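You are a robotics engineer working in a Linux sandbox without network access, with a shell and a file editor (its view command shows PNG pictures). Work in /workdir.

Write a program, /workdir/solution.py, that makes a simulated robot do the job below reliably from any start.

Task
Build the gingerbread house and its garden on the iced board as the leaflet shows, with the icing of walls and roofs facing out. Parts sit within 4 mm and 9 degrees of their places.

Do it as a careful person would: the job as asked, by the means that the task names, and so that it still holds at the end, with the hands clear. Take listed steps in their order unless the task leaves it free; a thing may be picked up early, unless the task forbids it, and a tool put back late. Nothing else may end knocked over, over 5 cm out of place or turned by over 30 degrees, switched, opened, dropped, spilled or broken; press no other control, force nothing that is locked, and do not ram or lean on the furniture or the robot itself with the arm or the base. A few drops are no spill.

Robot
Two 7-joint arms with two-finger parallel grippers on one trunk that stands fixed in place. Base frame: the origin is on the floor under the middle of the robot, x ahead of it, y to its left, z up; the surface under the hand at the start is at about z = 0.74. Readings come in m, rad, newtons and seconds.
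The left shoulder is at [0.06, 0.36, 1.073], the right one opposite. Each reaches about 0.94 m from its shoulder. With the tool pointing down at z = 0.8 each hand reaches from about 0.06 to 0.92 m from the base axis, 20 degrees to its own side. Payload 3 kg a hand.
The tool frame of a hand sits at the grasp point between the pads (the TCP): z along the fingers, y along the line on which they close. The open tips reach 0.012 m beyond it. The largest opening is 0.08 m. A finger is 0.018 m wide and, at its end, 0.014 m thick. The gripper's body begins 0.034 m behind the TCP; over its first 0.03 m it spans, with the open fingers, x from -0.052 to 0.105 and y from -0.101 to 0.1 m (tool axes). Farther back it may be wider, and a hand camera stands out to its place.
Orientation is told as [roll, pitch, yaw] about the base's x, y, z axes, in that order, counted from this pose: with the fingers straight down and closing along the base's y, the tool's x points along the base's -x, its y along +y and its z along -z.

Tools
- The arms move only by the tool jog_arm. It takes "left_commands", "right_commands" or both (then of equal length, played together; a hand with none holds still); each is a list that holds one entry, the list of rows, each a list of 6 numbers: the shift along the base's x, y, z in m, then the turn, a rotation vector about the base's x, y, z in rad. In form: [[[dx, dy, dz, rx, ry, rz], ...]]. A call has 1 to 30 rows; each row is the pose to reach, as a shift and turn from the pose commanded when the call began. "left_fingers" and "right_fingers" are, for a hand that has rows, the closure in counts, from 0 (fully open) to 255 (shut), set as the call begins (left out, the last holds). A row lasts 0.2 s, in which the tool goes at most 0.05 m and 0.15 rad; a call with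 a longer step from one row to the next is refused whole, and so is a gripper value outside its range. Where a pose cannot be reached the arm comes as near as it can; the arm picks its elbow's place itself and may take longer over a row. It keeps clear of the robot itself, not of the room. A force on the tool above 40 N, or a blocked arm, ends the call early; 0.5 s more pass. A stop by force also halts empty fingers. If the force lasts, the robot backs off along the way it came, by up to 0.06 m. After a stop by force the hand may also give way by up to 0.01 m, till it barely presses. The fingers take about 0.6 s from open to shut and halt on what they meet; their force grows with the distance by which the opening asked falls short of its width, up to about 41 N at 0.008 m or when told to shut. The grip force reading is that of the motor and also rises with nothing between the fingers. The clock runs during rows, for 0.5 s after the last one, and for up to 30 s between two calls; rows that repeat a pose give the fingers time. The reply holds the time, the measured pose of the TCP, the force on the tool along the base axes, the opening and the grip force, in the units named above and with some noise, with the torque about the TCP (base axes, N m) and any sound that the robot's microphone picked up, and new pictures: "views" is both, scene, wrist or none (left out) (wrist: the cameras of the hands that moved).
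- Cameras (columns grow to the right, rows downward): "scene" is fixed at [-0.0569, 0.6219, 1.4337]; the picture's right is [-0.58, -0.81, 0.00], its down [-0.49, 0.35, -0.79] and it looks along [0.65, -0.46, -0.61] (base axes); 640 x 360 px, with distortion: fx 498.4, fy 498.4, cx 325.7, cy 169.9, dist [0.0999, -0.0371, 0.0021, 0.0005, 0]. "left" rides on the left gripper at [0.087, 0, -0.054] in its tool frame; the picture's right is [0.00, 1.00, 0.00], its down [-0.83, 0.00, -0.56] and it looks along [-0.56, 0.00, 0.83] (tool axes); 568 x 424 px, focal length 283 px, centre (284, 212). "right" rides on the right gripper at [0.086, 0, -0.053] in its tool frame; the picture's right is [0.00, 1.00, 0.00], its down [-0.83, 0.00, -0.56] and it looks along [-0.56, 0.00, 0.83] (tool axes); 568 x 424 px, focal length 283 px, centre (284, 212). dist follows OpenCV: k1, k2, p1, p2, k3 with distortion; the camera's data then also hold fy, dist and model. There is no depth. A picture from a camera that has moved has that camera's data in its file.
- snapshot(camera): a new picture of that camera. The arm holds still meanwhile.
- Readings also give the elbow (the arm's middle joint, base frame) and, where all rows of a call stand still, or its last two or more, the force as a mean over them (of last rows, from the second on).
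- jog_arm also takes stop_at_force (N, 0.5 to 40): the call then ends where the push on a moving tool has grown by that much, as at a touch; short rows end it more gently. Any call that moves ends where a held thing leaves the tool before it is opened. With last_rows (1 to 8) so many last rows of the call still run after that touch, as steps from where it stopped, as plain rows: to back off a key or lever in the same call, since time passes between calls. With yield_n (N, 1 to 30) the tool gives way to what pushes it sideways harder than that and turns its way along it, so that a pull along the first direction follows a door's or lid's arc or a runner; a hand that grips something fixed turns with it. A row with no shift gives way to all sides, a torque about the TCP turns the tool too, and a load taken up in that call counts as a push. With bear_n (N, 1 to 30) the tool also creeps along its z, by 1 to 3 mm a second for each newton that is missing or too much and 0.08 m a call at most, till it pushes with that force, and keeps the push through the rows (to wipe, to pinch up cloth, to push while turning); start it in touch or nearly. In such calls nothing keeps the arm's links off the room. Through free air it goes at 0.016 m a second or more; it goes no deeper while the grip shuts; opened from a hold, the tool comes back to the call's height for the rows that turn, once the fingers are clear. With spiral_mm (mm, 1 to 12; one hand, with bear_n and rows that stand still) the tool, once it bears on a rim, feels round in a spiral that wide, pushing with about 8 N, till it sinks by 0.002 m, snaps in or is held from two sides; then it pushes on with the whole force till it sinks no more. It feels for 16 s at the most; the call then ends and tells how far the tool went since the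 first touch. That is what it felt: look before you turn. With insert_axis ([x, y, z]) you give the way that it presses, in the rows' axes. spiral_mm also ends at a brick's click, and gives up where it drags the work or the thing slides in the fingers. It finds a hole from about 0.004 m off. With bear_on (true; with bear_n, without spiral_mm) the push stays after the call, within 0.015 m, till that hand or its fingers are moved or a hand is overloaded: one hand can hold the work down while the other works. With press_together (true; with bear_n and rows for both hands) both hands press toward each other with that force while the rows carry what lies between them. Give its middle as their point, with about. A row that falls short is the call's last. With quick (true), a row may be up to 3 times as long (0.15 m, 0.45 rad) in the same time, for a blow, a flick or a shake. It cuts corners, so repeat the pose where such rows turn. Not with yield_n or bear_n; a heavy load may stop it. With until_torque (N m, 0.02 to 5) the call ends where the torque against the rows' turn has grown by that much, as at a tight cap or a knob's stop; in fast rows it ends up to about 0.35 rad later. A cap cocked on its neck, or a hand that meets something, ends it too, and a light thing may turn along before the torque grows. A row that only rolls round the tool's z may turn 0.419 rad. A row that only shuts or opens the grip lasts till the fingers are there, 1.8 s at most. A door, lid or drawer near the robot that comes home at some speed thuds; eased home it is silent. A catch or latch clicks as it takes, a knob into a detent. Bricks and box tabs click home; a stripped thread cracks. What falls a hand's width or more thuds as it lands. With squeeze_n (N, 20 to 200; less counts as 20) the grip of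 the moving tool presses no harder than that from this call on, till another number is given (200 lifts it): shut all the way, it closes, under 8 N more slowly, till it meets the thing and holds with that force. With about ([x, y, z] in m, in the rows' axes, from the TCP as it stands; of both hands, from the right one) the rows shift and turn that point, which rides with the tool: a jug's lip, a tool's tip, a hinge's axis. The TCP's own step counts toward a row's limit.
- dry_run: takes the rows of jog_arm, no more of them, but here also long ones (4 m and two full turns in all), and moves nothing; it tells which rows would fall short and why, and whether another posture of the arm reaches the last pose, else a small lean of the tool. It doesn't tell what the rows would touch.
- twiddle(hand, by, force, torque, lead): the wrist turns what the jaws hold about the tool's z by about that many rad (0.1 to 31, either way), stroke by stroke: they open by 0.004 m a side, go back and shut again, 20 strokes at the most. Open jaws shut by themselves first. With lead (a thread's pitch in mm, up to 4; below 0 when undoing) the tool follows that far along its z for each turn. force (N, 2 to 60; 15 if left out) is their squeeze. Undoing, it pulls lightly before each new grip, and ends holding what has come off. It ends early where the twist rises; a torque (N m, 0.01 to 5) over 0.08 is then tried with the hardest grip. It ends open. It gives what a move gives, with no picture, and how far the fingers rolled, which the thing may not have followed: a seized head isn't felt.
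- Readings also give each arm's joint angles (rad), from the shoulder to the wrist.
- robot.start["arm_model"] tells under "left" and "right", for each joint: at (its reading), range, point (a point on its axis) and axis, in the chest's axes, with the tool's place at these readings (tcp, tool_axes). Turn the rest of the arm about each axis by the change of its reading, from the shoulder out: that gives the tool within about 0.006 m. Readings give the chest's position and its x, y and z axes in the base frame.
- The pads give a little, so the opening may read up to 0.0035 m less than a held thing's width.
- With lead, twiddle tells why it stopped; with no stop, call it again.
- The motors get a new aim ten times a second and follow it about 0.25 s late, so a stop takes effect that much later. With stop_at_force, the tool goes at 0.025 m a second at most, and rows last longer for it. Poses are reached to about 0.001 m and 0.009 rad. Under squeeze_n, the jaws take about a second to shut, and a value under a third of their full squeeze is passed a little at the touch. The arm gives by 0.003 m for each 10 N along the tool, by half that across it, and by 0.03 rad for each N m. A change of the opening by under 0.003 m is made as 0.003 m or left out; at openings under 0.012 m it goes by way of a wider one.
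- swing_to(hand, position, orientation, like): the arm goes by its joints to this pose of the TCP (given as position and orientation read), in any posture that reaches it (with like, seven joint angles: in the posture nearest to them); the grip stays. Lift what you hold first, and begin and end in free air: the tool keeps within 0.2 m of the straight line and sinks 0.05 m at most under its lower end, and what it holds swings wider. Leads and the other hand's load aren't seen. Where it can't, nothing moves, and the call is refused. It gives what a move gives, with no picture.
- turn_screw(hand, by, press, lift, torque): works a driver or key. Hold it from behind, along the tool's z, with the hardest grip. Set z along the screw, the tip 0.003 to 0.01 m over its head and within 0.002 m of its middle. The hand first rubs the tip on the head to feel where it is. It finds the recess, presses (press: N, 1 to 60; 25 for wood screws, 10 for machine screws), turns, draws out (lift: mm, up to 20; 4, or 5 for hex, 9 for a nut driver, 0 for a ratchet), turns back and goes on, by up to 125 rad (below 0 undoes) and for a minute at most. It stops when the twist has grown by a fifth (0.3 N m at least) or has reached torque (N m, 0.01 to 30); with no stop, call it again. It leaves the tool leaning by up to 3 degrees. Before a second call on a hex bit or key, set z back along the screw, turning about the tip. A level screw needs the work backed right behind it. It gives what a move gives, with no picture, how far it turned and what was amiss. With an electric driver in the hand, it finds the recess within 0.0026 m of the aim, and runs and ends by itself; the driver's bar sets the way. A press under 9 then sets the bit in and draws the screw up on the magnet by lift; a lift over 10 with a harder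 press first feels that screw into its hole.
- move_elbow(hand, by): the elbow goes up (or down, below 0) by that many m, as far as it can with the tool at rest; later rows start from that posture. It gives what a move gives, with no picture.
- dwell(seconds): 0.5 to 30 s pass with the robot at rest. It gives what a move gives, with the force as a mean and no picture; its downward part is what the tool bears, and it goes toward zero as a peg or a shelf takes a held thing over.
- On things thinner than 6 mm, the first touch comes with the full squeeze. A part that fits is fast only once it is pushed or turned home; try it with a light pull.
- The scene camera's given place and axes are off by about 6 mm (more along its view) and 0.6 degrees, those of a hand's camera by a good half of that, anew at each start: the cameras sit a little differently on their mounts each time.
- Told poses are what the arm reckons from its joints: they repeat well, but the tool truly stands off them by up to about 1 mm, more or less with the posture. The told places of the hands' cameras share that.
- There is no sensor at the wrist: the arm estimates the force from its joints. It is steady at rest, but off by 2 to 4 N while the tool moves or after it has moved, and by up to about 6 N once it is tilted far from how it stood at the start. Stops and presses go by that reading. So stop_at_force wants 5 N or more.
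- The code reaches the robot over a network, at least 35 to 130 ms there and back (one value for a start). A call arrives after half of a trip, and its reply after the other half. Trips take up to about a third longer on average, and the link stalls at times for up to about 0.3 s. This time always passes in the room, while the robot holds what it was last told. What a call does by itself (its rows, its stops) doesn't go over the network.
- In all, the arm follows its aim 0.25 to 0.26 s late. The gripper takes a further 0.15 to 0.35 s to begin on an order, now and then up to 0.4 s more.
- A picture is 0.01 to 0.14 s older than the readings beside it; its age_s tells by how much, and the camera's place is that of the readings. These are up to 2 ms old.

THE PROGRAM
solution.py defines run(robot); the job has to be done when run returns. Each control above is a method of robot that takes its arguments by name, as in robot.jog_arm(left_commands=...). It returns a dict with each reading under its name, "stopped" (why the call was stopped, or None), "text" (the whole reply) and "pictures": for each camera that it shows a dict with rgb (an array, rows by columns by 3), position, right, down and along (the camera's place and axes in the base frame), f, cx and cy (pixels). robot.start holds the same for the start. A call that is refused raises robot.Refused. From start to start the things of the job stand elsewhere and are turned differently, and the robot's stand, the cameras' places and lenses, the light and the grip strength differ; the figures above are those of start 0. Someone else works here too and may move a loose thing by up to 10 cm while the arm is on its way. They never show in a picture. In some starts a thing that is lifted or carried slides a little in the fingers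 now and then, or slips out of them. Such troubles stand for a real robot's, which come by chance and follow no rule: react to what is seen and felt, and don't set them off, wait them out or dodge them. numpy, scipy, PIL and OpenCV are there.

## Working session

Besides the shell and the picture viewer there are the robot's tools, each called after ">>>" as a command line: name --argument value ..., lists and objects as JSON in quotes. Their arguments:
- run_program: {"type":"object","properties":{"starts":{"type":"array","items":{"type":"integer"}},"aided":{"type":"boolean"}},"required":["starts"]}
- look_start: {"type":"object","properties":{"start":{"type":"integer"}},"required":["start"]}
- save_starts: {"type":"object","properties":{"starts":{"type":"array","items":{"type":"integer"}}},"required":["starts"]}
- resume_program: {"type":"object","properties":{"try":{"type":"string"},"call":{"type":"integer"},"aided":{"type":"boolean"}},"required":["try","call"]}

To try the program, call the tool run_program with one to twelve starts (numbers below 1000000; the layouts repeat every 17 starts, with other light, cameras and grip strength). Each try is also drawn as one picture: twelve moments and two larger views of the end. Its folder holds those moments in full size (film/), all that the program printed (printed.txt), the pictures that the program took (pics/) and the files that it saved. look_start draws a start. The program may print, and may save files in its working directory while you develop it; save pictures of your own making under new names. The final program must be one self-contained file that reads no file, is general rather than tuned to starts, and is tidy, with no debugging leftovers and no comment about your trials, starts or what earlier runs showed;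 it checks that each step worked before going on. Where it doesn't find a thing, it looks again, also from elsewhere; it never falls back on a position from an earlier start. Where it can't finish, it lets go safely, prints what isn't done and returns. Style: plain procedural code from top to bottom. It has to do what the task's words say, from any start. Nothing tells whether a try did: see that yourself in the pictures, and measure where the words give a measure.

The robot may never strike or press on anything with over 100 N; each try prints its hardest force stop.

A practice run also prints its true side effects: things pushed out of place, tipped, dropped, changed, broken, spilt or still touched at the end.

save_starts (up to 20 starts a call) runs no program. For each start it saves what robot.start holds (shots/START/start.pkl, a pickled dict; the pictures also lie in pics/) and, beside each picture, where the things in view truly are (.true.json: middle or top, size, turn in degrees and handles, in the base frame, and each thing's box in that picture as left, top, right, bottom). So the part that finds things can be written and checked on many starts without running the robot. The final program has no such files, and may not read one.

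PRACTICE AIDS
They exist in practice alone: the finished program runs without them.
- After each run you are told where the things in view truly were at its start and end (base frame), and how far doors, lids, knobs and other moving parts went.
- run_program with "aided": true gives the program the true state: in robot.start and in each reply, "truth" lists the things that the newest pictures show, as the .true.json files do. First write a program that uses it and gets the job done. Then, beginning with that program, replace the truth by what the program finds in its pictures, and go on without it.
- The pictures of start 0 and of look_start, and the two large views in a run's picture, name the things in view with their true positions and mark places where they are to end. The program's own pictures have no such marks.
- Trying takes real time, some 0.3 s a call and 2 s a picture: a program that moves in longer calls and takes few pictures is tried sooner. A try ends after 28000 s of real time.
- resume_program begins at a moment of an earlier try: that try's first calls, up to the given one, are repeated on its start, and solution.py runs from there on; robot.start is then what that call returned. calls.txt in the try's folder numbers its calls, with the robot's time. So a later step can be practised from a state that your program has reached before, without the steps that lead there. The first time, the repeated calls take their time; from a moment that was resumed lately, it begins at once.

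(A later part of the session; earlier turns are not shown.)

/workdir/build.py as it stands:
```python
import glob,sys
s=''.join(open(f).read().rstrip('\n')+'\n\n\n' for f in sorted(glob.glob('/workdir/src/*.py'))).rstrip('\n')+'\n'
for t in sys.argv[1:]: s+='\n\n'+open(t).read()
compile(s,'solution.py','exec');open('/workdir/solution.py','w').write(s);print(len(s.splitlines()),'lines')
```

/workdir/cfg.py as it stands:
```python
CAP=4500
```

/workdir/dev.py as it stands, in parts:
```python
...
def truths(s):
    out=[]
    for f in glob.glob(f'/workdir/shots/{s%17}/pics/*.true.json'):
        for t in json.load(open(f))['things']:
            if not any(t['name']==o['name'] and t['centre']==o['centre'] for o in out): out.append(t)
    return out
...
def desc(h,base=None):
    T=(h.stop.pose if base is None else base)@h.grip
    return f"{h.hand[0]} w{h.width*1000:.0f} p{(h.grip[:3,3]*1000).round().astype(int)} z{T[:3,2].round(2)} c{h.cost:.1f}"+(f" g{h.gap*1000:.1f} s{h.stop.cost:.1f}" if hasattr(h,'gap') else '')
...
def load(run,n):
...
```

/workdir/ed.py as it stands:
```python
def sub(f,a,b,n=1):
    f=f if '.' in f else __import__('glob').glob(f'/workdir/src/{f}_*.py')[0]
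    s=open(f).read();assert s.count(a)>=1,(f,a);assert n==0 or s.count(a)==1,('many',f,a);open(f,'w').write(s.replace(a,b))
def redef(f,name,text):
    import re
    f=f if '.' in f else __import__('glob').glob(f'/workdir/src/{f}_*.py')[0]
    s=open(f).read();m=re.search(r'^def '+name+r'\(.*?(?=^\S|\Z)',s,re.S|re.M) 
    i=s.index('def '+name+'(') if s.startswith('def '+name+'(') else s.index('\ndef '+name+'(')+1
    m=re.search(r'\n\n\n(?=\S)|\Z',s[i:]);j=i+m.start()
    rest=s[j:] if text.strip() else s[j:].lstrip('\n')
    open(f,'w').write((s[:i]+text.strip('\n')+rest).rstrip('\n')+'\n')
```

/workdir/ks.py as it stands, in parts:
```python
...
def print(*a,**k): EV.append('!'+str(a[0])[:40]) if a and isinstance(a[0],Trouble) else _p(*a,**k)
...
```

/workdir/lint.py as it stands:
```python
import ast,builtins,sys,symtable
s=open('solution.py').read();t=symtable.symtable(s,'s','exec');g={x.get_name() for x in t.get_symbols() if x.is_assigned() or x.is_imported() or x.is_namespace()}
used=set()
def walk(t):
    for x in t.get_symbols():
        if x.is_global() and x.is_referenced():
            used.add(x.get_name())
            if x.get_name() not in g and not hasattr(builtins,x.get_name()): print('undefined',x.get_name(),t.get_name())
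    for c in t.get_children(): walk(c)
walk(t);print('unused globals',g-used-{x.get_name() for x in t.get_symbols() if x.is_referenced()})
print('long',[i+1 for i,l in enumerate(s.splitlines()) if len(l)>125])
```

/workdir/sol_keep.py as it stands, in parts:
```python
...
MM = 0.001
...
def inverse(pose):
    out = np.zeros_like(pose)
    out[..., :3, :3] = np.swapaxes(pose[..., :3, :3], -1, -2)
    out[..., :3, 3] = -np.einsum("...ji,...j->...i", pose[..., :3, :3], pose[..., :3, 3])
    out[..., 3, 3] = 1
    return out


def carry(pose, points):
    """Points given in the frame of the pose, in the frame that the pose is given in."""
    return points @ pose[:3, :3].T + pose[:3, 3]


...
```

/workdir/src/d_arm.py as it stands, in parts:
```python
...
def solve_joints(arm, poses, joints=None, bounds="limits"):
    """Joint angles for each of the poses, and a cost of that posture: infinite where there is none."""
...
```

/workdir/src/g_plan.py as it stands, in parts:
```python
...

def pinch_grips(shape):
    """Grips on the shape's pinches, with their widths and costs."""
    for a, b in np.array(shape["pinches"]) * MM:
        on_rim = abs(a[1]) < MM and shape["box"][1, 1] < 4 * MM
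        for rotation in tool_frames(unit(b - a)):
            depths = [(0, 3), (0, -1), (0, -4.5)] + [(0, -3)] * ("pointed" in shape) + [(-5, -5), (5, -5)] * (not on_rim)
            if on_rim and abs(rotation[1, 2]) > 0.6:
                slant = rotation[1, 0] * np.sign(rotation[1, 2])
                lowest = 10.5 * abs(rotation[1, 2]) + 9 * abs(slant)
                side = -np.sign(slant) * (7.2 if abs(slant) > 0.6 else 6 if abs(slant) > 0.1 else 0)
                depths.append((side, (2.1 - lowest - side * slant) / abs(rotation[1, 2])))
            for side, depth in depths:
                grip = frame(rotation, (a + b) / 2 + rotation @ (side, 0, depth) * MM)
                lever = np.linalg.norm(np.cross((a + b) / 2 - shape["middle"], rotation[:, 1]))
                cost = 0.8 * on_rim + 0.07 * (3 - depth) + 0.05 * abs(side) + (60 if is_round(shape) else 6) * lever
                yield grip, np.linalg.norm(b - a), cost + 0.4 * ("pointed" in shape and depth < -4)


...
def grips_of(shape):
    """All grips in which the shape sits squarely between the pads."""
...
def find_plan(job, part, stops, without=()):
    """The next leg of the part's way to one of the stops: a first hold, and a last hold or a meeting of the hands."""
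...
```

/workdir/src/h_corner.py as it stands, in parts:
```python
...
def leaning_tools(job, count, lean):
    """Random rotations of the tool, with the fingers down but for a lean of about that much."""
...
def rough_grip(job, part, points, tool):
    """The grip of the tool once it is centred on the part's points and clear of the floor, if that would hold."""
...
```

```bash
cd /workdir && export OMP_NUM_THREADS=1 OPENBLAS_NUM_THREADS=1; cat > e29.py <<'E'
from ed import *
sub('g','''                yield grip, np.linalg.norm(b - a), cost + 0.4 * ("pointed" in shape and depth < -4)
''','''                if "pointed" in shape:
                    cost += 0.4 * (depth < -4) + 8 * abs(rotation[1, 0] * rotation[1, 2]) * overhang(shape, grip, width) / MM
                yield grip, width, cost
''')
sub('g','''        on_rim = abs(a[1]) < MM and shape["box"][1, 1] < 4 * MM
''','''        on_rim, width = abs(a[1]) < MM and shape["box"][1, 1] < 4 * MM, np.linalg.norm(b - a)
''')
sub('g','''def pinch_grips(shape):''','''def overhang(shape, grip, width):
    """How far the shape juts out under the fingers' ends. A slanting finger that meets it there tips it over."""
    local = carry(inverse(grip), shape["edges"][:, :3])
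    return np.abs(local[(np.abs(local[:, 0]) < 9 * MM) & (local[:, 2] < 12 * MM), 1]).max(initial=width / 2) - width / 2


def pinch_grips(shape):''')
E
python e29.py; cat > t83.py <<'E'
from dev import *
job,vs,d=load('041_start139','0754_plan')
p=job.parts[d['part']];P=find_plan(job,p,d['stops']);print(desc(P.first),desc(P.last))
for g in grips_of(p['shape']):
    z=g.grip[:3,2]
    if g.width>.01 and z[2]<-.8 and g.grip[0,1]>0: print(round(g.width*1e3),(g.grip[:3,3]*1e3).round(1),z.round(2),round(g.cost,2),round(overhang(p['shape'],g.grip,g.width)*1e3,1)) if z[1]>=0 else 0
job,vs,d=load('041_start139','0573_plan')
p=job.parts[d['part']];print(p['pose'],p['shape']['box'])
arm=job.arms['left'];S=arm['points'][1];print(S,np.linalg.norm(carry(p['pose'],p['shape']['corners'])-S,axis=1).min())
points = carry(p["pose"], np.vstack([p["shape"]["edges"][::2, :3], p["shape"]["skin"]]))
tools=leaning_tools(job,400000,0.6)
tools[:, :3, 3] = job.random.choice(points, len(tools))
tools[:, :3, 3] -= tools[:, :3, 2] * job.random.uniform(0, 8 * MM, (len(tools), 1))
s=np.einsum('nji,nj->ni',tools[:,:3,:3],S-tools[:,:3,3])
w=np.hypot(np.hypot(s[:,0],s[:,1])-.088,s[:,2]+.2104)
print(np.sort(w)[[0,10,100,1000]])
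T=tools[np.argsort(w)[:3000]];j,c=solve_joints(arm,T);print(np.isfinite(c).sum(),np.sort(w)[:3000][np.isfinite(c)][-5:],j[np.isfinite(c)][:5])
g=[rough_grip(job,p,points,t) for t in T[np.isfinite(c)]];print(sum(map(bool,g)))
E
timeout 300 python t83.py
```

```text
r w32 p[ 0  0 48] z[ 0. -0. -1.] c1.6 g8.0 s0.0 r w32 p[ 0  0 48] z[-0.  0. -1.] c1.7 g5.9 s0.0
41 [ 0.  -2.3 31.9] [-0.    0.5  -0.87] 1.76 0.0
41 [ 0.  -1.5 30.6] [-0.    0.5  -0.87] 3.05 0.5
32 [ 0.  -1.2 48.8] [-0.    0.26 -0.97] 1.99 0.1
32 [ 0.  -0.8 47.4] [-0.    0.26 -0.97] 2.72 0.7
32 [ 0.  -2.3 48.4] [-0.    0.5  -0.87] 4.27 0.7
[[ 0.04   0.999 -0.     0.973]
 [-0.999  0.04  -0.     0.322]
 [-0.     0.     1.     0.739]
 [ 0.     0.     0.     1.   ]] [[-0.014 -0.012  0.   ]
 [ 0.014  0.012  0.04 ]]
[0.06  0.36  1.073] 0.9480050397270148
[0.713 0.713 0.715 0.718]
0 [] []
0
```

```bash
cd /workdir && export OMP_NUM_THREADS=1 OPENBLAS_NUM_THREADS=1; python - <<'E'
from dev import *
for s in range(17):
    out=[]
    for t in truths(s):
        if any(k in t['name'] for k in('roof','chimney','gumdrop')):
            c=np.array(t['centre']);r=min(np.linalg.norm(c-(0.06,y,1.073)) for y in(.36,-.36))
            if r>0.83: out.append((t['name'].split()[-1],c[:2].round(2).tolist(),round(r,3)))
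    print(s,out)
E
grep -h "not seen where it was" runs/0[234]*/printed.txt | sort | uniq -c; for f in runs/0[234]*/log.txt; do grep -H -A3 "TROUBLE.*not seen where it was" $f | grep "search" | cut -c1-150; done; cat ks.py | head -50
```

```text
0 [('chimney', [0.85, 0.26], np.float64(0.854))]
1 []
2 [('chimney', [0.9, 0.4], np.float64(0.898))]
3 [('chimney', [0.92, 0.29], np.float64(0.915))]
4 []
5 [('chimney', [0.84, 0.34], np.float64(0.836))]
6 []
7 []
8 []
9 []
10 []
11 []
12 []
13 []
14 []
15 [('chimney', [0.88, 0.22], np.float64(0.893))]
16 [('chimney', [0.83, 0.33], np.float64(0.832))]
      2 the chimney is not seen where it was
      1 the fence is not seen where it was
      2 the red gumdrop is not seen where it was
      9 the roof is not seen where it was
      1 the tall fir foot is not seen where it was
      3 the yellow gumdrop is not seen where it was
runs/020_start123/log.txt-[815 1534s]     search roof s0.16 [712.4  44.2 801.9][-18.7  98.7 141. ]
runs/020_start125/log.txt-[757 1404s]     search yellow gumdrop s0.90 [678.9 576.  739.4][ 1.4 -3.7 33. ]
runs/023_start125/log.txt-[820 1504s]     search yellow gumdrop s0.93 [ 756.8 -444.7  740. ][-3.4 -0.5 69.6]
runs/023_start129/log.txt-[442 818s]     search chimney s0.73 [561.4 436.4 739.4][   2.1   -0.2 -167.1]
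runs/025_start132/log.txt-[326 588s]     search roof s0.92 [ 508.  -272.2  742.7][-60.8  81.5 -81.7]
runs/027_start139/log.txt-[1036 1807s]     search fence None
runs/027_start139/log.txt-[1036 1807s]     search fence None
runs/027_start141/log.txt-[334 560s]     search roof s0.96 [567.3 284.5 743.4][-82.1 -44.2  44. ]
runs/029_start138/log.txt-[278 511s]     search roof s0.97 [586.1 424.8 742.2][-84.5 -35.6  35.8]
runs/029_start141/log.txt-[675 1248s]     search fence None
runs/041_start138/log.txt-[316 614s]     search roof s0.97 [482.1 385.3 742.5][-85.2 -34.8  34.9]
runs/041_start139/log.txt-[573 1109s]     search chimney s0.85 [973.6 321.8 739.2][  1.   -0.6 -87.7]
runs/041_start166/log.txt-[293 563s]     search roof s0.95 [ 506.7 -258.6  742.3][-60.5  81.8 -81.8]
# kinematic drop test: python ks.py first last [kinds]
exec(open('/workdir/dev.py').read())
import sys,os,traceback
V=int(os.environ.get('V',0))
BASES=['014_start0','014_start9','014_start14','014_start22','014_start36','018_start104','019_start122','019_start126','019_start124','019_start134']+os.environ.get('B','').split()
class Fake:
    Refused=KeyError
    def __init__(s,job): s.job=job;s.cmd=dict(job.aim);s.w=dict.fromkeys(HANDS,0);s.r=dict(job.reading,stopped=None);s.t=0
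    def setp(s,h,T,J):
        s.r[h+'_position']=T[:3,3]-s.job.bias[h];s.r[h+'_orientation']=Rotation.from_matrix(T[:3,:3]@FINGERS_DOWN).as_euler('xyz');s.r[h+'_joint angles']=J
    def jog_arm(s,**k):
        h='left' if 'left_commands' in k else 'right';c=s.cmd[h];J=np.array(s.r[h+'_joint angles']);rows=np.array(k[h+'_commands'][0]);s.t+=.2*len(rows)+.7
        for r in rows[np.unique(np.linspace(len(rows)-1,0,max(1,int(np.linalg.norm(rows[-1]*(30,30,30,4,4,4))))).astype(int))]:
            T=frame((turn(*r[3:])@c)[:3,:3],c[:3,3]+r[:3]);J2,cost=solve_joints(s.job.arms[h],T[None],J[None],'ranges')
            if not np.isfinite(cost[0]): break
            J=J2[0];s.cmd[h]=T;s.setp(h,T,J)
        if h+'_fingers' in k: s.r[h+'_opening']=max(.08*(1-k[h+'_fingers']/255),s.w[h]);s.r[h+'_grasp_force']=5
        return dict(s.r)
    def dry_run(s,**k): return dict(text='')
    def swing_to(s,hand,like,**k): s.r[hand+'_joint angles']=like;return dict(s.r)
def take_view(job,hand): job.robot.t+=1;return {}
def in_scene(job,v,w=()): return v
def on_board(job,v): return dict(sag=np.zeros(3))
def tracked_fit(job,shape,pose,*a): return SimpleNamespace(pose=pose,sureness=1,evidence=100,colour=1)
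def glance_over(*a): pass
def is_hidden(*a): return False
def look_after(job,part,lost):
    if lost:
        T=part['pose'];rests=RESTS[1:3] if part['shape']['plate'] or part['kind']=='roof' else RESTS
        part['pose']=settled(job,part['shape'],settle(job,part,middle_of(part)[:2],job.random,T[:3,:3]))
def find_parts(job,p): pass
EV=[]
def wrap(name,before=None,after=None):
    f=globals()[name]
    def g(*a,**k):
        if before: before(*a,**k)
        r=f(*a,**k)
        if after: after(r,*a,**k)
        return r
    globals()[name]=g
wrap('close_on',lambda job,part,hold,tool:job.robot.w.__setitem__(hold.hand,hold.width))
wrap('let_go',lambda job,hand,*a:job.robot.w.__setitem__(hand,0))
def _m(job,part,P):
    EV.append(('' if part is PART[0] else part['kind']+':')+P.first.hand[0]+f'{P.first.width*1e3:.0f}'+('>put' if P.last and floor_height(job,P.last.stop.pose[:3,3])>job.table else '>rest' if P.last else '>rough' if hasattr(P.first,'rough') else '>meet')+(f"(g{min(h.gap for h in(P.first,P.last) if hasattr(h,'gap'))*1e3:.0f})" if hasattr(P.first,'gap') else ''))
    if V: print(desc(P.first) if hasattr(P.first,'stop') else '',P.last and desc(P.last))
wrap('move_part',_m)
wrap('push',lambda *a:EV.append('push'));wrap('set_down',lambda *a:EV.append('setdown'))
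_p=print
def print(*a,**k): EV.append('!'+str(a[0])[:40]) if a and isinstance(a[0],Trouble) else _p(*a,**k)
PART=[None]
```

```bash
cd /workdir && free -m; cat /sys/fs/cgroup/memory.max 2>/dev/null; nproc; df -h /workdir | tail -1; du -sh runs; python build.py; python lint.py; python build.py cfg.py tail_log.py
```

```text
               total        used        free      shared  buff/cache   available
Mem:            3984         398        3229          13         629        3585
Swap:              0           0           0
2
/dev/vda        252G  9.8G   72G  13% /
8.4G	runs
2898 lines
unused globals {'run'}
long []
3005 lines
```

>>> run_program --starts '[167,168,169,170,171,174]' --aided true

```text
start 167: the program ran to its end; ended at 1502 s after 759 calls; force stops 0; side effects: none; picture: runs/042_start167/film.png
truly, at the start (base frame, m): gingerbread side wall middle [0.63, 0.395, 0.781], turned -90.0 degrees; gingerbread side wall middle [0.63, -0.095, 0.781], turned -90.0 degrees; gingerbread door gable middle [0.705, 0.395, 0.796], turned -90.0 degrees; gingerbread window gable middle [0.705, -0.095, 0.796], turned -90.0 degrees; gingerbread roof middle [0.507, 0.59, 0.75], turned -40.0 degrees; gingerbread roof middle [0.484, -0.091, 0.75], turned 14.0 degrees; gingerbread ridge middle [0.56, 0.395, 0.763], turned -90.0 degrees; gingerbread chimney middle [0.781, 0.375, 0.76], turned -131.0 degrees; gingerbread door middle [0.49, -0.26, 0.769], turned -90.0 degrees; tall fir foot middle [0.63, 0.535, 0.788], turned -90.0 degrees; tall fir tip middle [0.705, 0.535, 0.79], turned -90.0 degrees; short fir foot middle [0.63, -0.235, 0.776], turned -90.0 degrees; short fir tip middle [0.705, -0.235, 0.777], turned -90.0 degrees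; gingerbread fence middle [0.56, -0.07, 0.764], turned -90.0 degrees; gingerbread fence middle [0.56, -0.18, 0.764], turned -90.0 degrees; gumdrop middle [0.459, 0.478, 0.752], turned 9.0 degrees
truly, at the end (base frame, m): gingerbread side wall middle [0.61, 0.183, 0.791], turned 180.0 degrees; gingerbread side wall middle [0.61, 0.117, 0.791], turned 0.0 degrees; gingerbread door gable middle [0.567, 0.151, 0.814], turned -90.0 degrees; gingerbread window gable middle [0.653, 0.15, 0.814], turned 90.0 degrees; gingerbread roof middle [0.61, 0.114, 0.848], turned -90.0 degrees; gingerbread roof middle [0.61, 0.186, 0.848], turned 90.0 degrees; gingerbread ridge middle [0.61, 0.15, 0.865], turned 0.0 degrees; gingerbread chimney middle [0.61, 0.15, 0.89], turned -89.0 degrees; gingerbread door middle [0.543, 0.155, 0.779], turned 35.0 degrees; tall fir foot middle [0.609, 0.258, 0.798], turned -90.0 degrees; tall fir tip middle [0.609, 0.258, 0.808], turned 0.0 degrees; short fir foot middle [0.61, 0.042, 0.786], turned -90.0 degrees; short fir tip middle [0.61, 0.042, 0.795], turned 0.0 degrees; gingerbread fence middle [0.48, 0.243, 0.774], turned -90.0 degrees; gingerbread fence middle [0.48, 0.057, 0.774], turned -90.0 degrees; gumdrop middle [0.513, 0.18, 0.766], turned -168.0 degrees
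the yellow gumdrop is not seen where it was
The house and its garden are built.
759 calls 2180s real 351s cpu 433MB

start 168: the program ran to its end; ended at 1999 s after 982 calls; force stops 0; side effects: none; picture: runs/042_start168/film.png
truly, at the start (base frame, m): gingerbread side wall middle [0.78, 0.345, 0.781], turned -90.0 degrees; gingerbread side wall middle [0.78, -0.145, 0.781], turned -90.0 degrees; gingerbread door gable middle [0.855, 0.345, 0.796], turned -90.0 degrees; gingerbread window gable middle [0.855, -0.145, 0.796], turned -90.0 degrees; gingerbread roof middle [0.607, 0.377, 0.75], turned -121.0 degrees; gingerbread roof middle [0.609, -0.163, 0.75], turned 16.0 degrees; gingerbread ridge middle [0.71, 0.345, 0.763], turned -90.0 degrees; gingerbread chimney middle [0.885, 0.222, 0.76], turned 87.0 degrees; gingerbread door middle [0.64, -0.31, 0.769], turned -90.0 degrees; tall fir foot middle [0.78, 0.485, 0.788], turned -90.0 degrees; tall fir tip middle [0.855, 0.485, 0.79], turned -90.0 degrees; short fir foot middle [0.78, -0.285, 0.776], turned -90.0 degrees; short fir tip middle [0.855, -0.285, 0.777], turned -90.0 degrees; gingerbread fence middle [0.71, -0.12, 0.764], turned -90.0 degrees; gingerbread fence middle [0.71, -0.23, 0.764], turned -90.0 degrees; gumdrop middle [0.74, 0.402, 0.752], turned -60.0 degrees
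truly, at the end (base frame, m): gingerbread side wall middle [0.76, 0.133, 0.791], turned 180.0 degrees; gingerbread side wall middle [0.76, 0.067, 0.791], turned 0.0 degrees; gingerbread door gable middle [0.717, 0.1, 0.814], turned -90.0 degrees; gingerbread window gable middle [0.802, 0.1, 0.814], turned 90.0 degrees; gingerbread roof middle [0.759, 0.136, 0.848], turned 90.0 degrees; gingerbread roof middle [0.759, 0.064, 0.848], turned -90.0 degrees; gingerbread ridge middle [0.759, 0.1, 0.865], turned 0.0 degrees; gingerbread chimney middle [0.758, 0.1, 0.89], turned 90.0 degrees; gingerbread door middle [0.694, 0.105, 0.779], turned 35.0 degrees; tall fir foot middle [0.76, 0.209, 0.798], turned -90.0 degrees; tall fir tip middle [0.76, 0.209, 0.808], turned 0.0 degrees; short fir foot middle [0.76, -0.008, 0.786], turned -90.0 degrees; short fir tip middle [0.76, -0.008, 0.794], turned 180.0 degrees; gingerbread fence middle [0.63, 0.193, 0.774], turned -90.0 degrees; gingerbread fence middle [0.63, 0.007, 0.774], turned -90.0 degrees; gumdrop middle [0.662, 0.13, 0.766], turned -85.0 degrees
the short fir tip slipped out of the right hand
the short fir tip slipped out of the right hand
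the right hand did not get hold of the short fir tip: stopped in row 4 (right hand): the force on the tool changed by as much as was asked; the commanded pose now lies on the row's line, as far along as the tool got
The house and its garden are built.
982 calls 2986s real 808s cpu 958MB

start 169: the program ran to its end; ended at 1508 s after 728 calls; force stops 0; side effects: none; picture: runs/042_start169/film.png
truly, at the start (base frame, m): gingerbread side wall middle [0.68, 0.345, 0.781], turned -90.0 degrees; gingerbread side wall middle [0.68, -0.145, 0.781], turned -90.0 degrees; gingerbread door gable middle [0.755, 0.345, 0.796], turned -90.0 degrees; gingerbread window gable middle [0.755, -0.145, 0.796], turned -90.0 degrees; gingerbread roof middle [0.508, 0.464, 0.75], turned 158.0 degrees; gingerbread roof middle [0.488, -0.137, 0.75], turned 101.0 degrees; gingerbread ridge middle [0.61, 0.345, 0.763], turned -90.0 degrees; gingerbread chimney middle [0.83, 0.33, 0.76], turned -74.0 degrees; gingerbread door middle [0.54, -0.31, 0.769], turned -90.0 degrees; tall fir foot middle [0.68, 0.485, 0.788], turned -90.0 degrees; tall fir tip middle [0.755, 0.485, 0.79], turned -90.0 degrees; short fir foot middle [0.68, -0.285, 0.776], turned -90.0 degrees; short fir tip middle [0.755, -0.285, 0.777], turned -90.0 degrees; gingerbread fence middle [0.61, -0.12, 0.764], turned -90.0 degrees; gingerbread fence middle [0.61, -0.23, 0.764], turned -90.0 degrees; gumdrop middle [0.434, 0.256, 0.752], turned 23.0 degrees
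truly, at the end (base frame, m): gingerbread side wall middle [0.66, 0.133, 0.791], turned -180.0 degrees; gingerbread side wall middle [0.66, 0.067, 0.791], turned 0.0 degrees; gingerbread door gable middle [0.617, 0.101, 0.814], turned -90.0 degrees; gingerbread window gable middle [0.703, 0.101, 0.814], turned 90.0 degrees; gingerbread roof middle [0.66, 0.065, 0.848], turned -90.0 degrees; gingerbread roof middle [0.66, 0.137, 0.848], turned 90.0 degrees; gingerbread ridge middle [0.66, 0.1, 0.865], turned 0.0 degrees; gingerbread chimney middle [0.66, 0.099, 0.89], turned 90.0 degrees; gingerbread door middle [0.593, 0.105, 0.779], turned 35.0 degrees; tall fir foot middle [0.659, 0.208, 0.798], turned -90.0 degrees; tall fir tip middle [0.66, 0.208, 0.808], turned 0.0 degrees; short fir foot middle [0.66, -0.008, 0.786], turned -90.0 degrees; short fir tip middle [0.66, -0.008, 0.795], turned 178.0 degrees; gingerbread fence middle [0.529, 0.193, 0.774], turned -90.0 degrees; gingerbread fence middle [0.53, 0.007, 0.774], turned -90.0 degrees; gumdrop middle [0.562, 0.13, 0.766], turned 6.0 degrees
The house and its garden are built.
728 calls 2228s real 345s cpu 444MB

start 170: the program ran to its end; ended at 1554 s after 831 calls; force stops 0; side effects: none; picture: runs/042_start170/film.png
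truly, at the start (base frame, m): gingerbread side wall middle [0.68, 0.295, 0.781], turned -90.0 degrees; gingerbread side wall middle [0.68, -0.195, 0.781], turned -90.0 degrees; gingerbread door gable middle [0.755, 0.295, 0.796], turned -90.0 degrees; gingerbread window gable middle [0.755, -0.195, 0.796], turned -90.0 degrees; gingerbread roof middle [0.545, 0.358, 0.75], turned -3.0 degrees; gingerbread roof middle [0.493, -0.23, 0.75], turned -70.0 degrees; gingerbread ridge middle [0.61, 0.295, 0.763], turned -90.0 degrees; gingerbread chimney middle [0.848, 0.258, 0.76], turned -26.0 degrees; gingerbread door middle [0.54, -0.36, 0.769], turned -90.0 degrees; tall fir foot middle [0.68, 0.435, 0.788], turned -90.0 degrees; tall fir tip middle [0.755, 0.435, 0.79], turned -90.0 degrees; short fir foot middle [0.68, -0.335, 0.776], turned -90.0 degrees; short fir tip middle [0.755, -0.335, 0.777], turned -90.0 degrees; gingerbread fence middle [0.61, -0.17, 0.764], turned -90.0 degrees; gingerbread fence middle [0.61, -0.28, 0.764], turned -90.0 degrees; gumdrop middle [0.731, 0.493, 0.752], turned 5.0 degrees
truly, at the end (base frame, m): gingerbread side wall middle [0.66, 0.083, 0.791], turned -180.0 degrees; gingerbread side wall middle [0.66, 0.017, 0.791], turned 0.0 degrees; gingerbread door gable middle [0.617, 0.05, 0.814], turned -90.0 degrees; gingerbread window gable middle [0.703, 0.05, 0.814], turned 90.0 degrees; gingerbread roof middle [0.66, 0.086, 0.848], turned -90.0 degrees; gingerbread roof middle [0.66, 0.014, 0.848], turned 90.0 degrees; gingerbread ridge middle [0.66, 0.05, 0.865], turned 0.0 degrees; gingerbread chimney middle [0.659, 0.05, 0.89], turned -90.0 degrees; gingerbread door middle [0.593, 0.054, 0.779], turned 35.0 degrees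; tall fir foot middle [0.66, 0.158, 0.798], turned -90.0 degrees; tall fir tip middle [0.659, 0.158, 0.808], turned 0.0 degrees; short fir foot middle [0.659, -0.058, 0.786], turned -90.0 degrees; short fir tip middle [0.659, -0.057, 0.795], turned -1.0 degrees; gingerbread fence middle [0.53, 0.143, 0.774], turned -90.0 degrees; gingerbread fence middle [0.53, -0.042, 0.774], turned -90.0 degrees; gumdrop middle [0.562, 0.08, 0.766], turned 122.0 degrees
the door is not seen well in the left hand
The house and its garden are built.
831 calls 2478s real 351s cpu 444MB

start 171: the program ran to its end; ended at 1409 s after 744 calls; force stops 0; side effects: none; picture: runs/042_start171/film.png
truly, at the start (base frame, m): gingerbread side wall middle [0.78, 0.245, 0.781], turned -90.0 degrees; gingerbread side wall middle [0.78, -0.245, 0.781], turned -90.0 degrees; gingerbread door gable middle [0.855, 0.245, 0.796], turned -90.0 degrees; gingerbread window gable middle [0.855, -0.245, 0.796], turned -90.0 degrees; gingerbread roof middle [0.606, 0.279, 0.75], turned 33.0 degrees; gingerbread roof middle [0.531, -0.151, 0.75], turned 1.0 degrees; gingerbread ridge middle [0.71, 0.245, 0.763], turned -90.0 degrees; gingerbread chimney middle [0.649, 0.402, 0.76], turned -22.0 degrees; gingerbread door middle [0.64, -0.41, 0.769], turned -90.0 degrees; tall fir foot middle [0.78, 0.385, 0.788], turned -90.0 degrees; tall fir tip middle [0.855, 0.385, 0.79], turned -90.0 degrees; short fir foot middle [0.78, -0.385, 0.776], turned -90.0 degrees; short fir tip middle [0.855, -0.385, 0.777], turned -90.0 degrees; gingerbread fence middle [0.71, -0.22, 0.764], turned -90.0 degrees; gingerbread fence middle [0.71, -0.33, 0.764], turned -90.0 degrees; gumdrop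 middle [0.667, 0.182, 0.752], turned 169.0 degrees
truly, at the end (base frame, m): gingerbread side wall middle [0.76, 0.033, 0.791], turned 180.0 degrees; gingerbread side wall middle [0.76, -0.031, 0.791], turned 0.0 degrees; gingerbread door gable middle [0.717, 0.001, 0.814], turned -90.0 degrees; gingerbread window gable middle [0.803, 0.001, 0.814], turned 90.0 degrees; gingerbread roof middle [0.76, 0.037, 0.848], turned -90.0 degrees; gingerbread roof middle [0.759, -0.035, 0.848], turned 90.0 degrees; gingerbread ridge middle [0.76, 0.001, 0.865], turned 0.0 degrees; gingerbread chimney middle [0.759, 0.001, 0.89], turned 90.0 degrees; gingerbread door middle [0.693, 0.005, 0.779], turned 34.0 degrees; tall fir foot middle [0.76, 0.109, 0.798], turned -90.0 degrees; tall fir tip middle [0.76, 0.109, 0.808], turned 0.0 degrees; short fir foot middle [0.759, -0.108, 0.786], turned -90.0 degrees; short fir tip middle [0.76, -0.108, 0.795], turned 0.0 degrees; gingerbread fence middle [0.63, 0.093, 0.774], turned -90.0 degrees; gingerbread fence middle [0.63, -0.093, 0.774], turned -90.0 degrees; gumdrop middle [0.662, 0.03, 0.766], turned -95.0 degrees
The house and its garden are built.
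744 calls 2196s real 300s cpu 440MB

start 174: the program ran to its end; ended at 2579 s after 1240 calls; force stops 0; side effects: none; picture: runs/042_start174/film.png
truly, at the start (base frame, m): gingerbread side wall middle [0.73, 0.345, 0.781], turned -90.0 degrees; gingerbread side wall middle [0.73, -0.145, 0.781], turned -90.0 degrees; gingerbread door gable middle [0.805, 0.345, 0.796], turned -90.0 degrees; gingerbread window gable middle [0.805, -0.145, 0.796], turned -90.0 degrees; gingerbread roof middle [0.557, 0.586, 0.75], turned 120.0 degrees; gingerbread roof middle [0.545, -0.143, 0.75], turned 120.0 degrees; gingerbread ridge middle [0.66, 0.345, 0.763], turned -90.0 degrees; gingerbread chimney middle [0.595, 0.355, 0.76], turned 165.0 degrees; gingerbread door middle [0.59, -0.31, 0.769], turned -90.0 degrees; tall fir foot middle [0.73, 0.485, 0.788], turned -90.0 degrees; tall fir tip middle [0.805, 0.485, 0.79], turned -90.0 degrees; short fir foot middle [0.73, -0.285, 0.776], turned -90.0 degrees; short fir tip middle [0.805, -0.285, 0.777], turned -90.0 degrees; gingerbread fence middle [0.66, -0.12, 0.764], turned -90.0 degrees; gingerbread fence middle [0.66, -0.23, 0.764], turned -90.0 degrees; gumdrop middle [0.535, 0.284, 0.752], turned -78.0 degrees
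truly, at the end (base frame, m): gingerbread side wall middle [0.718, 0.143, 0.799], turned -179.0 degrees; gingerbread side wall middle [0.715, 0.085, 0.799], turned -10.0 degrees; gingerbread door gable middle [0.826, 0.415, 0.791], turned -90.0 degrees; gingerbread window gable middle [0.76, 0.111, 0.821], turned 87.0 degrees; gingerbread roof middle [0.658, 0.02, 0.772], turned -7.0 degrees; gingerbread roof middle [0.573, 0.509, 0.75], turned -82.0 degrees; gingerbread ridge middle [0.884, 0.415, 0.806], turned 0.0 degrees; gingerbread chimney middle [0.612, -0.081, 0.76], turned -47.0 degrees; gingerbread door middle [0.643, 0.105, 0.779], turned 35.0 degrees; tall fir foot middle [0.71, 0.208, 0.798], turned -90.0 degrees; tall fir tip middle [0.709, 0.209, 0.808], turned 0.0 degrees; short fir foot middle [0.717, -0.017, 0.789], turned -90.0 degrees; short fir tip middle [0.719, -0.019, 0.796], turned 12.0 degrees; gingerbread fence middle [0.66, -0.12, 0.764], turned -90.0 degrees; gingerbread fence middle [0.66, -0.23, 0.764], turned -90.0 degrees; gumdrop middle [0.612, 0.131, 0.766], turned -108.0 degrees
the yellow gumdrop does not go in
the ridge is not seen where it was
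the door gable has not stayed where it was let go
the left hand did not get hold of the ridge: the fingers shut to 28 mm
1240 calls 4582s real 749s cpu 897MB
```

```bash
cd /workdir; a=$(grep -n "STEP left red gumdrop" runs/042_start174/log.txt | head -1 | cut -d: -f1); sed -n "$a,+110p" runs/042_start174/log.txt | cut -c1-210
```

```text
[585 1165s] STEP left red gumdrop
[585 1165s] PLAN red gumdrop 10s r w17 p[ 0 -2 25] z[ 0.49  0.1  -0.87] c1.3 g7.8 s0.0 > r w17 p[ 0 -2 25] z[ 0.48 -0.15 -0.86] c1.9 g5.7 s0.2 GOAL
[590 1192s]   watch 6s ('[677.8 398.2 871.7][109.1 -15.1 -10.3]', False)
[591 1192s]   grip s0.84 c1.0 n81 MOVED from 0.72/2 [ 1.9  0.4 -0. ][-0.1 -0.1 -0. ]  TRUE[-1.1 -0.4  0.8] yaw-78.0 tilt0
[595 1199s]   opening 0.0158 w17.2 8.3 F [-3.3, -0.4, 2.6]
[600 1206s]   held s0.77 n87 stay/2 ch [-0.   0.1  0.2][ 0.  0. -0.] goal [-1.4 -0.1 25.7][-0.1  0.1 -0. ]  TRUE[0.8 0.8 0.9] yaw-108.0 tilt0
[603 1210s]   held s0.79 n93 stay/2 ch [0.  0.1 0.1][ 0. -0. -0.] goal [-0.7 -0.   8.6][-0.1  0.1 -0. ]  TRUE[1.1 0.8 1. ] yaw-108.0 tilt0
[606 1213s]   held s0.78 n46 stay/2 ch [-0.   0.1  0.1][ 0.  0. -0.] goal [0.  0.2 0.5][-0.   0.1 -0. ]  TRUE[0.4 0.6 1. ] yaw-108.0 tilt0
[610 1219s]   PLACED red gumdrop s0.93 n98 stay/1 [-0.1  0.4 -2.2][ 0.   0.3 -0. ] TRUE[1.5 1.4 0.8] yaw-108.0 tilt0
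[610 1219s] STEP right red gumdrop
[610 1219s] PLAN red gumdrop 70s r w17 p[ 0 -2 22] z[-0.44  0.24 -0.87] c1.0 g5.9 s0.0 > r w17 p[ 0 -2 22] z[-0.49  0.11 -0.87] c1.1 g8.0 s0.0 REST
[616 1262s]   watch 3s ('[433.2  60.6 834.9][90.2 62.5 -6.8]', False)
[617 1263s]   grip s0.95 c1.0 n108 stay/1 [0.1 0.1 0. ][-0.  0. -0.]  TRUE[-84.3 225.3  14.8] yaw-108.0 tilt0
[621 1270s]   opening 0.0158 w17.2 8.9 F [2.1, 1.1, 3.2]
[628 1278s]   held s0.73 n138 stay/2 ch [-0.  -0.1  0.2][-0.  0.  0.] goal [ 0. -1. 20.][-0.2  0.2 -0. ]  TRUE[0.8 0.3 1.8] yaw167.0 tilt0
[631 1282s]   held s0.83 n127 MOVED from 0.68/2 ch [1.1 0.1 1.3][-1.2 -5.3  0. ] goal [ 1.4 -0.4  4.9][-1.4 -5.1  0. ]  TRUE[1.3 0.5 0.1] yaw167.0 tilt0
[635 1285s]   held s0.87 n128 stay/2 ch [ 0.1 -0.3 -0. ][-0. -0.  0.] goal [ 0.3 -0.4  3.6][-0.1  0.  -0. ]  TRUE[ 1.6 -0.3  0.2] yaw167.0 tilt6
[638 1288s]   held s0.83 n127 stay/2 ch [-0.2 -0.  -0.1][-0.  0.  0.] goal [0.3 0.4 1.7][-0.1  0.   0. ]  TRUE[ 1.6 -0.1  0.1] yaw167.0 tilt5
[642 1293s]   PLACED red gumdrop s0.83 n162 MOVED from 0.74/2 [-1.   0.8  0. ][-0.  0. -0.] TRUE[0.9 0.5 0.8] yaw167.0 tilt0
[642 1293s] STEP right red gumdrop
[642 1293s] PLAN red gumdrop 11s l w17 p[ 0 -3 21] z[ 0.43  0.56 -0.71] c1.1 g7.4 s0.0 > l w17 p[ 0 -3 21] z[ 0.58  0.42 -0.7 ] c2.2 g4.4 s0.5 GOAL
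[652 1334s]   watch 5s ('[838.6 -59.7 919.2][113.3 -95.5 -84.8]', False)
[653 1335s]   grip s0.92 c1.0 n102 stay/1 [ 0.4 -0.3 -0. ][ 0.  0. -0.]  TRUE[0.4 0.8 0.8] yaw167.0 tilt0
[657 1342s]   opening 0.0158 w17.2 9.2 F [2.1, -2.7, 4.3]
[662 1349s]   held s0.82 n108 MOVED from 0.71/2 ch [-0.3  0.   0.9][-1.8  3.1 -0.1] goal [-1.8 -0.7 23.7][-1.9  2.9 -0. ]  TRUE[  2.8  62.2 -27.6] yaw-108.0 tilt0
[666 1354s]   held s0.81 n124 stay/2 ch [-0.1  0.1 -0.1][-0.  0.  0.] goal [-0.3 -0.2  6. ][-0.3  0.2 -0. ]  TRUE[0.8 1.  0. ] yaw151.0 tilt4
[669 1357s]   held s0.84 n106 stay/2 ch [-0. -0. -0.][-0.  0. -0.] goal [-0.6 -0.1  0.6][-0.3  0.2 -0. ]  TRUE[1.  0.9 0.4] yaw151.0 tilt4
[673 1362s]   PLACED red gumdrop s0.91 n133 stay/1 [ 0.1  0.3 -4.7][ 0.   0.3 -0. ] TRUE[ 1.3 61.5  0.8] yaw-108.0 tilt0
[673 1362s] STEP left yellow gumdrop
[673 1362s] PLAN yellow gumdrop 4s l w17 p[ 0  0 23] z[ 0.  0. -1.] c1.0 g8.0 s0.0 > l w17 p[ 0  0 23] z[ 0. -0. -1.] c1.4 g6.5 s0.2 GOAL
[680 1385s]   watch 4s ('[ 432.4 -115.   870.2][ -82.7 -117.7  -99.1]', False)
[681 1386s]   grip s0.89 c1.0 n90 MOVED from 0.47/2 [1.  1.8 0.1][-0.6 -0.4  0. ]  TRUE[-220.   -76.2   14.7] yaw-108.0 tilt0
[685 1393s]   opening 0.0158 w17.2 8.6 F [0.5, -0.5, 0.5]
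[693 1408s]   held s0.77 n112 stay/2 ch [ 0.  -0.2  0.1][-0.  0. -0.] goal [-2.1 -0.6 25.2][ 0.1 -0.1  0. ]  TRUE[ 37.5   2.4 -26.5] yaw-108.0 tilt0
[696 1411s]   held s0.77 n120 MOVED from 0.66/2 ch [-0.8 -0.4  0.3][ 0.9 -2.9  0. ] goal [-0.1  0.1  8.4][ 1. -3.  0.]  TRUE[36.   1.9 -9.5] yaw-108.0 tilt0
[700 1415s]   held s0.67 n64 MOVED from 0.56/5 ch [-2.2 -1.1  0.8][-0.7  1.  -0.3] goal [-0.1 -0.7  1.4][-0.6  1.2 -0. ]  TRUE[35.3  2.4 -2.6] yaw-108.0 tilt0
[704 1421s]   PLACED yellow gumdrop s0.62 n117 stay/5 [-0.1 -0.1 -2.1][0.  0.3 0. ] TRUE[35.5  1.9  0.8] yaw-108.0 tilt0
[704 1421s] STEP right yellow gumdrop
[704 1421s] PLAN yellow gumdrop 8s l w17 p[ 0  0 23] z[-0.  0. -1.] c0.9 g8.0 s0.0 > l w17 p[ 0  0 23] z[ 0. -0. -1.] c1.1 g4.0 s0.0 GOAL
[709 1441s]   watch 4s False
[710 1446s]   grip s0.87 c1.0 n90 MOVED from 0.17/2 [-0.2 -2.5 -0.1][-0.3 -0.3 -0. ]  TRUE[114.4 384.6  14.9] yaw-108.0 tilt0
[714 1454s]   opening 0.0158 w17.2 9.0 F [0.9, -1.4, -0.4]
[719 1469s]   watch 4s ('[ 506.2 -183.8  916.7][ -67.9 -130.2  -81.7]', False)
[721 1471s]   held s0.77 n105 MOVED from 0.46/2 ch [ 2.   0.8 -0.2][ 3.4 -4.   0. ] goal [ 0.7  0.9 27.3][ 3.4 -4.1  0. ]  TRUE[ 35.4  61.4 -25.9] yaw-108.0 tilt0
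[725 1475s]   held s0.72 n110 stay/3 ch [0.1 0.  0.1][-0. -0.  0.] goal [ 0.3  0.6 11.3][-0.1 -0.2 -0. ]  TRUE[ 35.2   0.2 -10.1] yaw151.0 tilt0
[726 1475s]   STOP left stopped in row 7 (left hand): the force on the tool changed by as much F [2.0, -0.7, 0.8] at [0.5782, 0.0707, 0.7826]
[729 1480s]   held s0.79 n94 stay/2 ch [-0.1 -0.3 -0.1][-0.  0. -0.] goal [0.1 0.7 6.4][-0.1 -0.2 -0. ]  TRUE[35.4  0.  -5.2] yaw151.0 tilt0
[733 1485s]   held s0.73 n113 stay/5 ch [-0.2 -0.1 -0.2][-0.  0. -0.] goal [-0.1 -0.2 11. ][-0.1 -0.1 -0. ]  TRUE[35.6  0.9 -9.8] yaw151.0 tilt0
[734 1485s]   STOP left stopped in row 7 (left hand): the force on the tool changed by as much F [1.2, -1.2, -0.6] at [0.5788, 0.0706, 0.7816]
[737 1490s]   held s0.71 n91 stay/5 ch [-0.1 -0.  -0. ][-0. -0. -0.] goal [1.3 0.4 5.3][0.1 0.3 0. ]  TRUE[34.1  0.3 -4.1] yaw151.0 tilt0
[741 1495s]   PLACED yellow gumdrop s0.57 n127 MOVED from 0.22/9 [ 3.6  1.  -2. ][0.  0.3 0. ] TRUE[31.9 60.8  3.2] yaw-108.0 tilt0
[741 1495s] STEP right yellow gumdrop
[741 1495s] PLAN yellow gumdrop 2s r w17 p[ 0  5 23] z[-0.  0. -1.] c1.7 g2.4 s0.0 > r w17 p[ 0  5 23] z[ 0. -0. -1.] c1.8 g4.5 s0.0 GOAL
[751 1524s]   watch 6s ('[712.3 312.4 867.3][ 90.1 -63.8   6.6]', False)
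[752 1525s]   grip s0.41 c1.0 n63 MOVED from 0.11/7 [-4.5  0.4  0.6][ 0.7 -1.3 -0.8]  TRUE[36.6 60.5  2.6] yaw-108.0 tilt0
[754 1528s]   STOP right stopped in row 8 (right hand): the force on the tool changed by as muc F [-1.0, 0.9, 3.2] at [0.571, 0.0715, 0.7745]
[757 1534s]   opening 0.0158 w17.2 10.0 F [0.6, -0.4, 4.1]
[762 1539s]   held s0.51 n106 MOVED from 0.23/21 ch [ 5.6 -1.5  3.7][2.7 3.4 1.2] goal [ 4.  -2.5 31.6][2.9 3.5 0. ]  TRUE[ 30.9  64.7 -30.3] yaw-108.0 tilt0
[766 1544s]   held s0.47 n103 stay/21 ch [0.1 0.1 0.1][ 0. -0.  0.] goal [ 0.2 -0.4 10.7][0.4 0.1 0. ]  TRUE[35.3 62.2 -9.5] yaw-108.0 tilt0
[767 1544s]   STOP right stopped in row 7 (right hand): the force on the tool changed by as muc F [-0.5, 1.5, 3.3] at [0.568, 0.0738, 0.7782]
[770 1550s]   held s0.48 n87 stay/5 ch [ 0. -0. -0.][ 0.  0. -0.] goal [ 0.5 -0.1  6.3][0.3 0.1 0. ]  TRUE[34.9 61.9 -5.1] yaw-108.0 tilt0
[774 1555s]   PLACED yellow gumdrop s0.59 n125 MOVED from 0.43/6 [ 4.9 -0.9  0.4][ 0.   0.3 -0. ] TRUE[30.6 62.6  0.8] yaw-108.0 tilt0
[774 1555s] STEP right yellow gumdrop
[774 1555s] PLAN yellow gumdrop 3s r w17 p[ 0 -5 23] z[-0. -0. -1.] c1.3 g4.9 s0.0 > r w17 p[ 0 -5 23] z[ 0. -0. -1.] c1.4 g4.5 s0.0 GOAL
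[779 1574s]   watch 6s False
[780 1574s]   grip s0.69 c1.0 n85 MOVED from 0.58/5 [2.3 0.1 0.5][-0.2  0.4 -2. ]  TRUE[28.2 62.5  0.3] yaw-108.0 tilt0
[784 1582s]   opening 0.0158 w17.2 10.4 F [-0.7, 0.7, 2.0]
[790 1599s]   watch 5s ('[711.9 311.3 867.3][ 90.  -63.8   6.6]', False)
[792 1601s]   held s0.41 n107 MOVED from 0.30/21 ch [-1.4  1.2 -0.6][ 2.2  3.  -0.4] goal [-2.1  0.4 27.9][2.  2.8 0. ]  TRUE[ 36.2  61.6 -26.6] yaw-108.0 tilt0
[796 1606s]   held s0.39 n90 stay/5 ch [-1.9  0.6  2. ][-0.5 -1.6  0. ] goal [-1.9  0.9 12.9][-1.  -1.6 -0. ]  TRUE[ 36.6  60.7 -11.7] yaw-108.0 tilt0
[800 1612s]   held s0.67 n67 MOVED from 0.58/5 ch [-1.3  0.6  2.4][ 0.9  0.9 -0.1] goal [-0.6  0.3 13.4][0.7 0.8 0. ]  TRUE[ 34.9  61.6 -12.2] yaw-108.0 tilt0
[803 1614s]   held s0.66 n68 stay/5 ch [-0.1  0.  -0. ][0. 0. 0.] goal [ 0.3 -0.3 10.3][0.7 0.7 0. ]  TRUE[34.1 62.2 -9.1] yaw-108.0 tilt0
[804 1614s]   STOP right stopped in row 5 (right hand): the force on the tool changed by as muc F [-0.7, -0.3, 2.9] at [0.582, 0.0689, 0.7774]
[807 1619s]   held s0.64 n67 MOVED from 0.55/5 ch [0.  0.1 1.2][-0.2 -1.2 -0.2] goal [ 0.   0.3 10.2][ 0.5 -0.6  0. ]  TRUE[35.5 61.5 -9. ] yaw-108.0 tilt0
[807 1619s]   DOUBTS [array([0.71, 0.1 , 0.89])] 1s
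[808 1620s] TROUBLE the yellow gumdrop does not go in s0.00 n0
[811 1634s]   watch 4s ('[433.8 212.3 900.5][ 46.8 112.1 -26.8]', False)
[813 1636s]   held s0.46 n125 stay/21 ch [-0.1 -0.1 -0.1][ 0. -0.  0.] goal [-0.4  0.1 13.8][ 0.8 -0.5  0. ]  TRUE[ 35.9   0.8 -11.6] yaw151.0 tilt0
[834 1658s]   REVIEW roof [8.2 1.4 0.7][-0.2  0.1 -0.1] s0.22
[834 1658s]   REVIEW chimney lost s0.49
[834 1658s]   REVIEW ridge [ 2.  -0.5  0.6][-0.   0.  -0.8] s0.57
[834 1658s]   REVIEW roof lost s0.15
[834 1658s]     search roof s0.57 [757.8  88.8 799.6][120.    9.1 -16.2]
[834 1658s]     search chimney s0.32 [693.9 133.3 867.6][ 73.5 -63.7 -82.5]
[834 1658s]   NEAR [0.71 0.1  0.89] 6s missing ['chimney'] 1
[872 1697s]   REVIEW roof [-1.2  0.2  1.8][-0.4 -0.1  0.1] s0.25
[872 1697s]   REVIEW tall fir tip [-0.5 -0.9  2.4][-0.   0.   0.2] s0.61
[872 1697s]     search chimney s0.31 [694.7 135.5 878.3][ 66.4 -70.2 -67.9]
[872 1697s]     search chimney s0.29 [685.8 139.7 849.1][ 50.8 -44.  -84.3]
[872 1697s]   NEAR [0.67 0.13 0.87] 7s missing ['chimney'] 1
[893 1738s]     search chimney s0.30 [669.5 162.  838.5][   3.6   54.6 -167.9]
[893 1738s]   TABLE 1s missing ['chimney'] 1
[921 1764s]   REVIEW roof lost s0.14
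[921 1764s]     search roof s0.27 [796.4  99.  829.7][136.1 -19.6 -85.7]
[921 1764s]     search chimney s0.43 [791.7  71.6 835.5][ 125.2  -61.2 -100.3]
[921 1764s]     search roof s0.47 [788.7  32.8 778.3][  16.1 -118.5 -106. ]
[921 1764s]     search chimney s0.27 [676.5 122.5 880.9][ -24.4 -176.5   -7.5]
[921 1764s]   NEAR [0.67 0.15 0.85] 8s missing ['chimney'] 1
[940 1800s]     search chimney s0.38 [686.5 160.2 847.1][-77.1 -98.9  86. ]
[940 1800s]   TABLE 1s missing ['chimney'] 1
[952 1824s]     search chimney s0.23 [697.5 125.1 881.5][ 85.5 -82.  -86.4]
[952 1824s]   REVIEW roof lost s0.16
[952 1824s]     search chimney s0.31 [695.9 134.7 873.7][ 56.4 -74.6 -56.8]
[952 1824s]   NEAR [0.67 0.15 0.84] 8s missing ['chimney'] 1
[952 1824s] STEP left roof
[952 1824s] PLAN yellow gumdrop 15s None
[952 1824s] PLAN yellow gumdrop 15s None
[952 1824s] SETDOWN right
[955 1858s]   STOP right stopped in row 6 (right hand): the force on the tool changed by as muc F [-0.8, -0.9, 4.3] at [0.5825, 0.069, 0.7773]
[987 1923s]   REVIEW roof lost s0.00
[987 1923s]   REVIEW short fir tip [-1.1  0.2 -0. ][ 0. -0. -0.] s0.45
```

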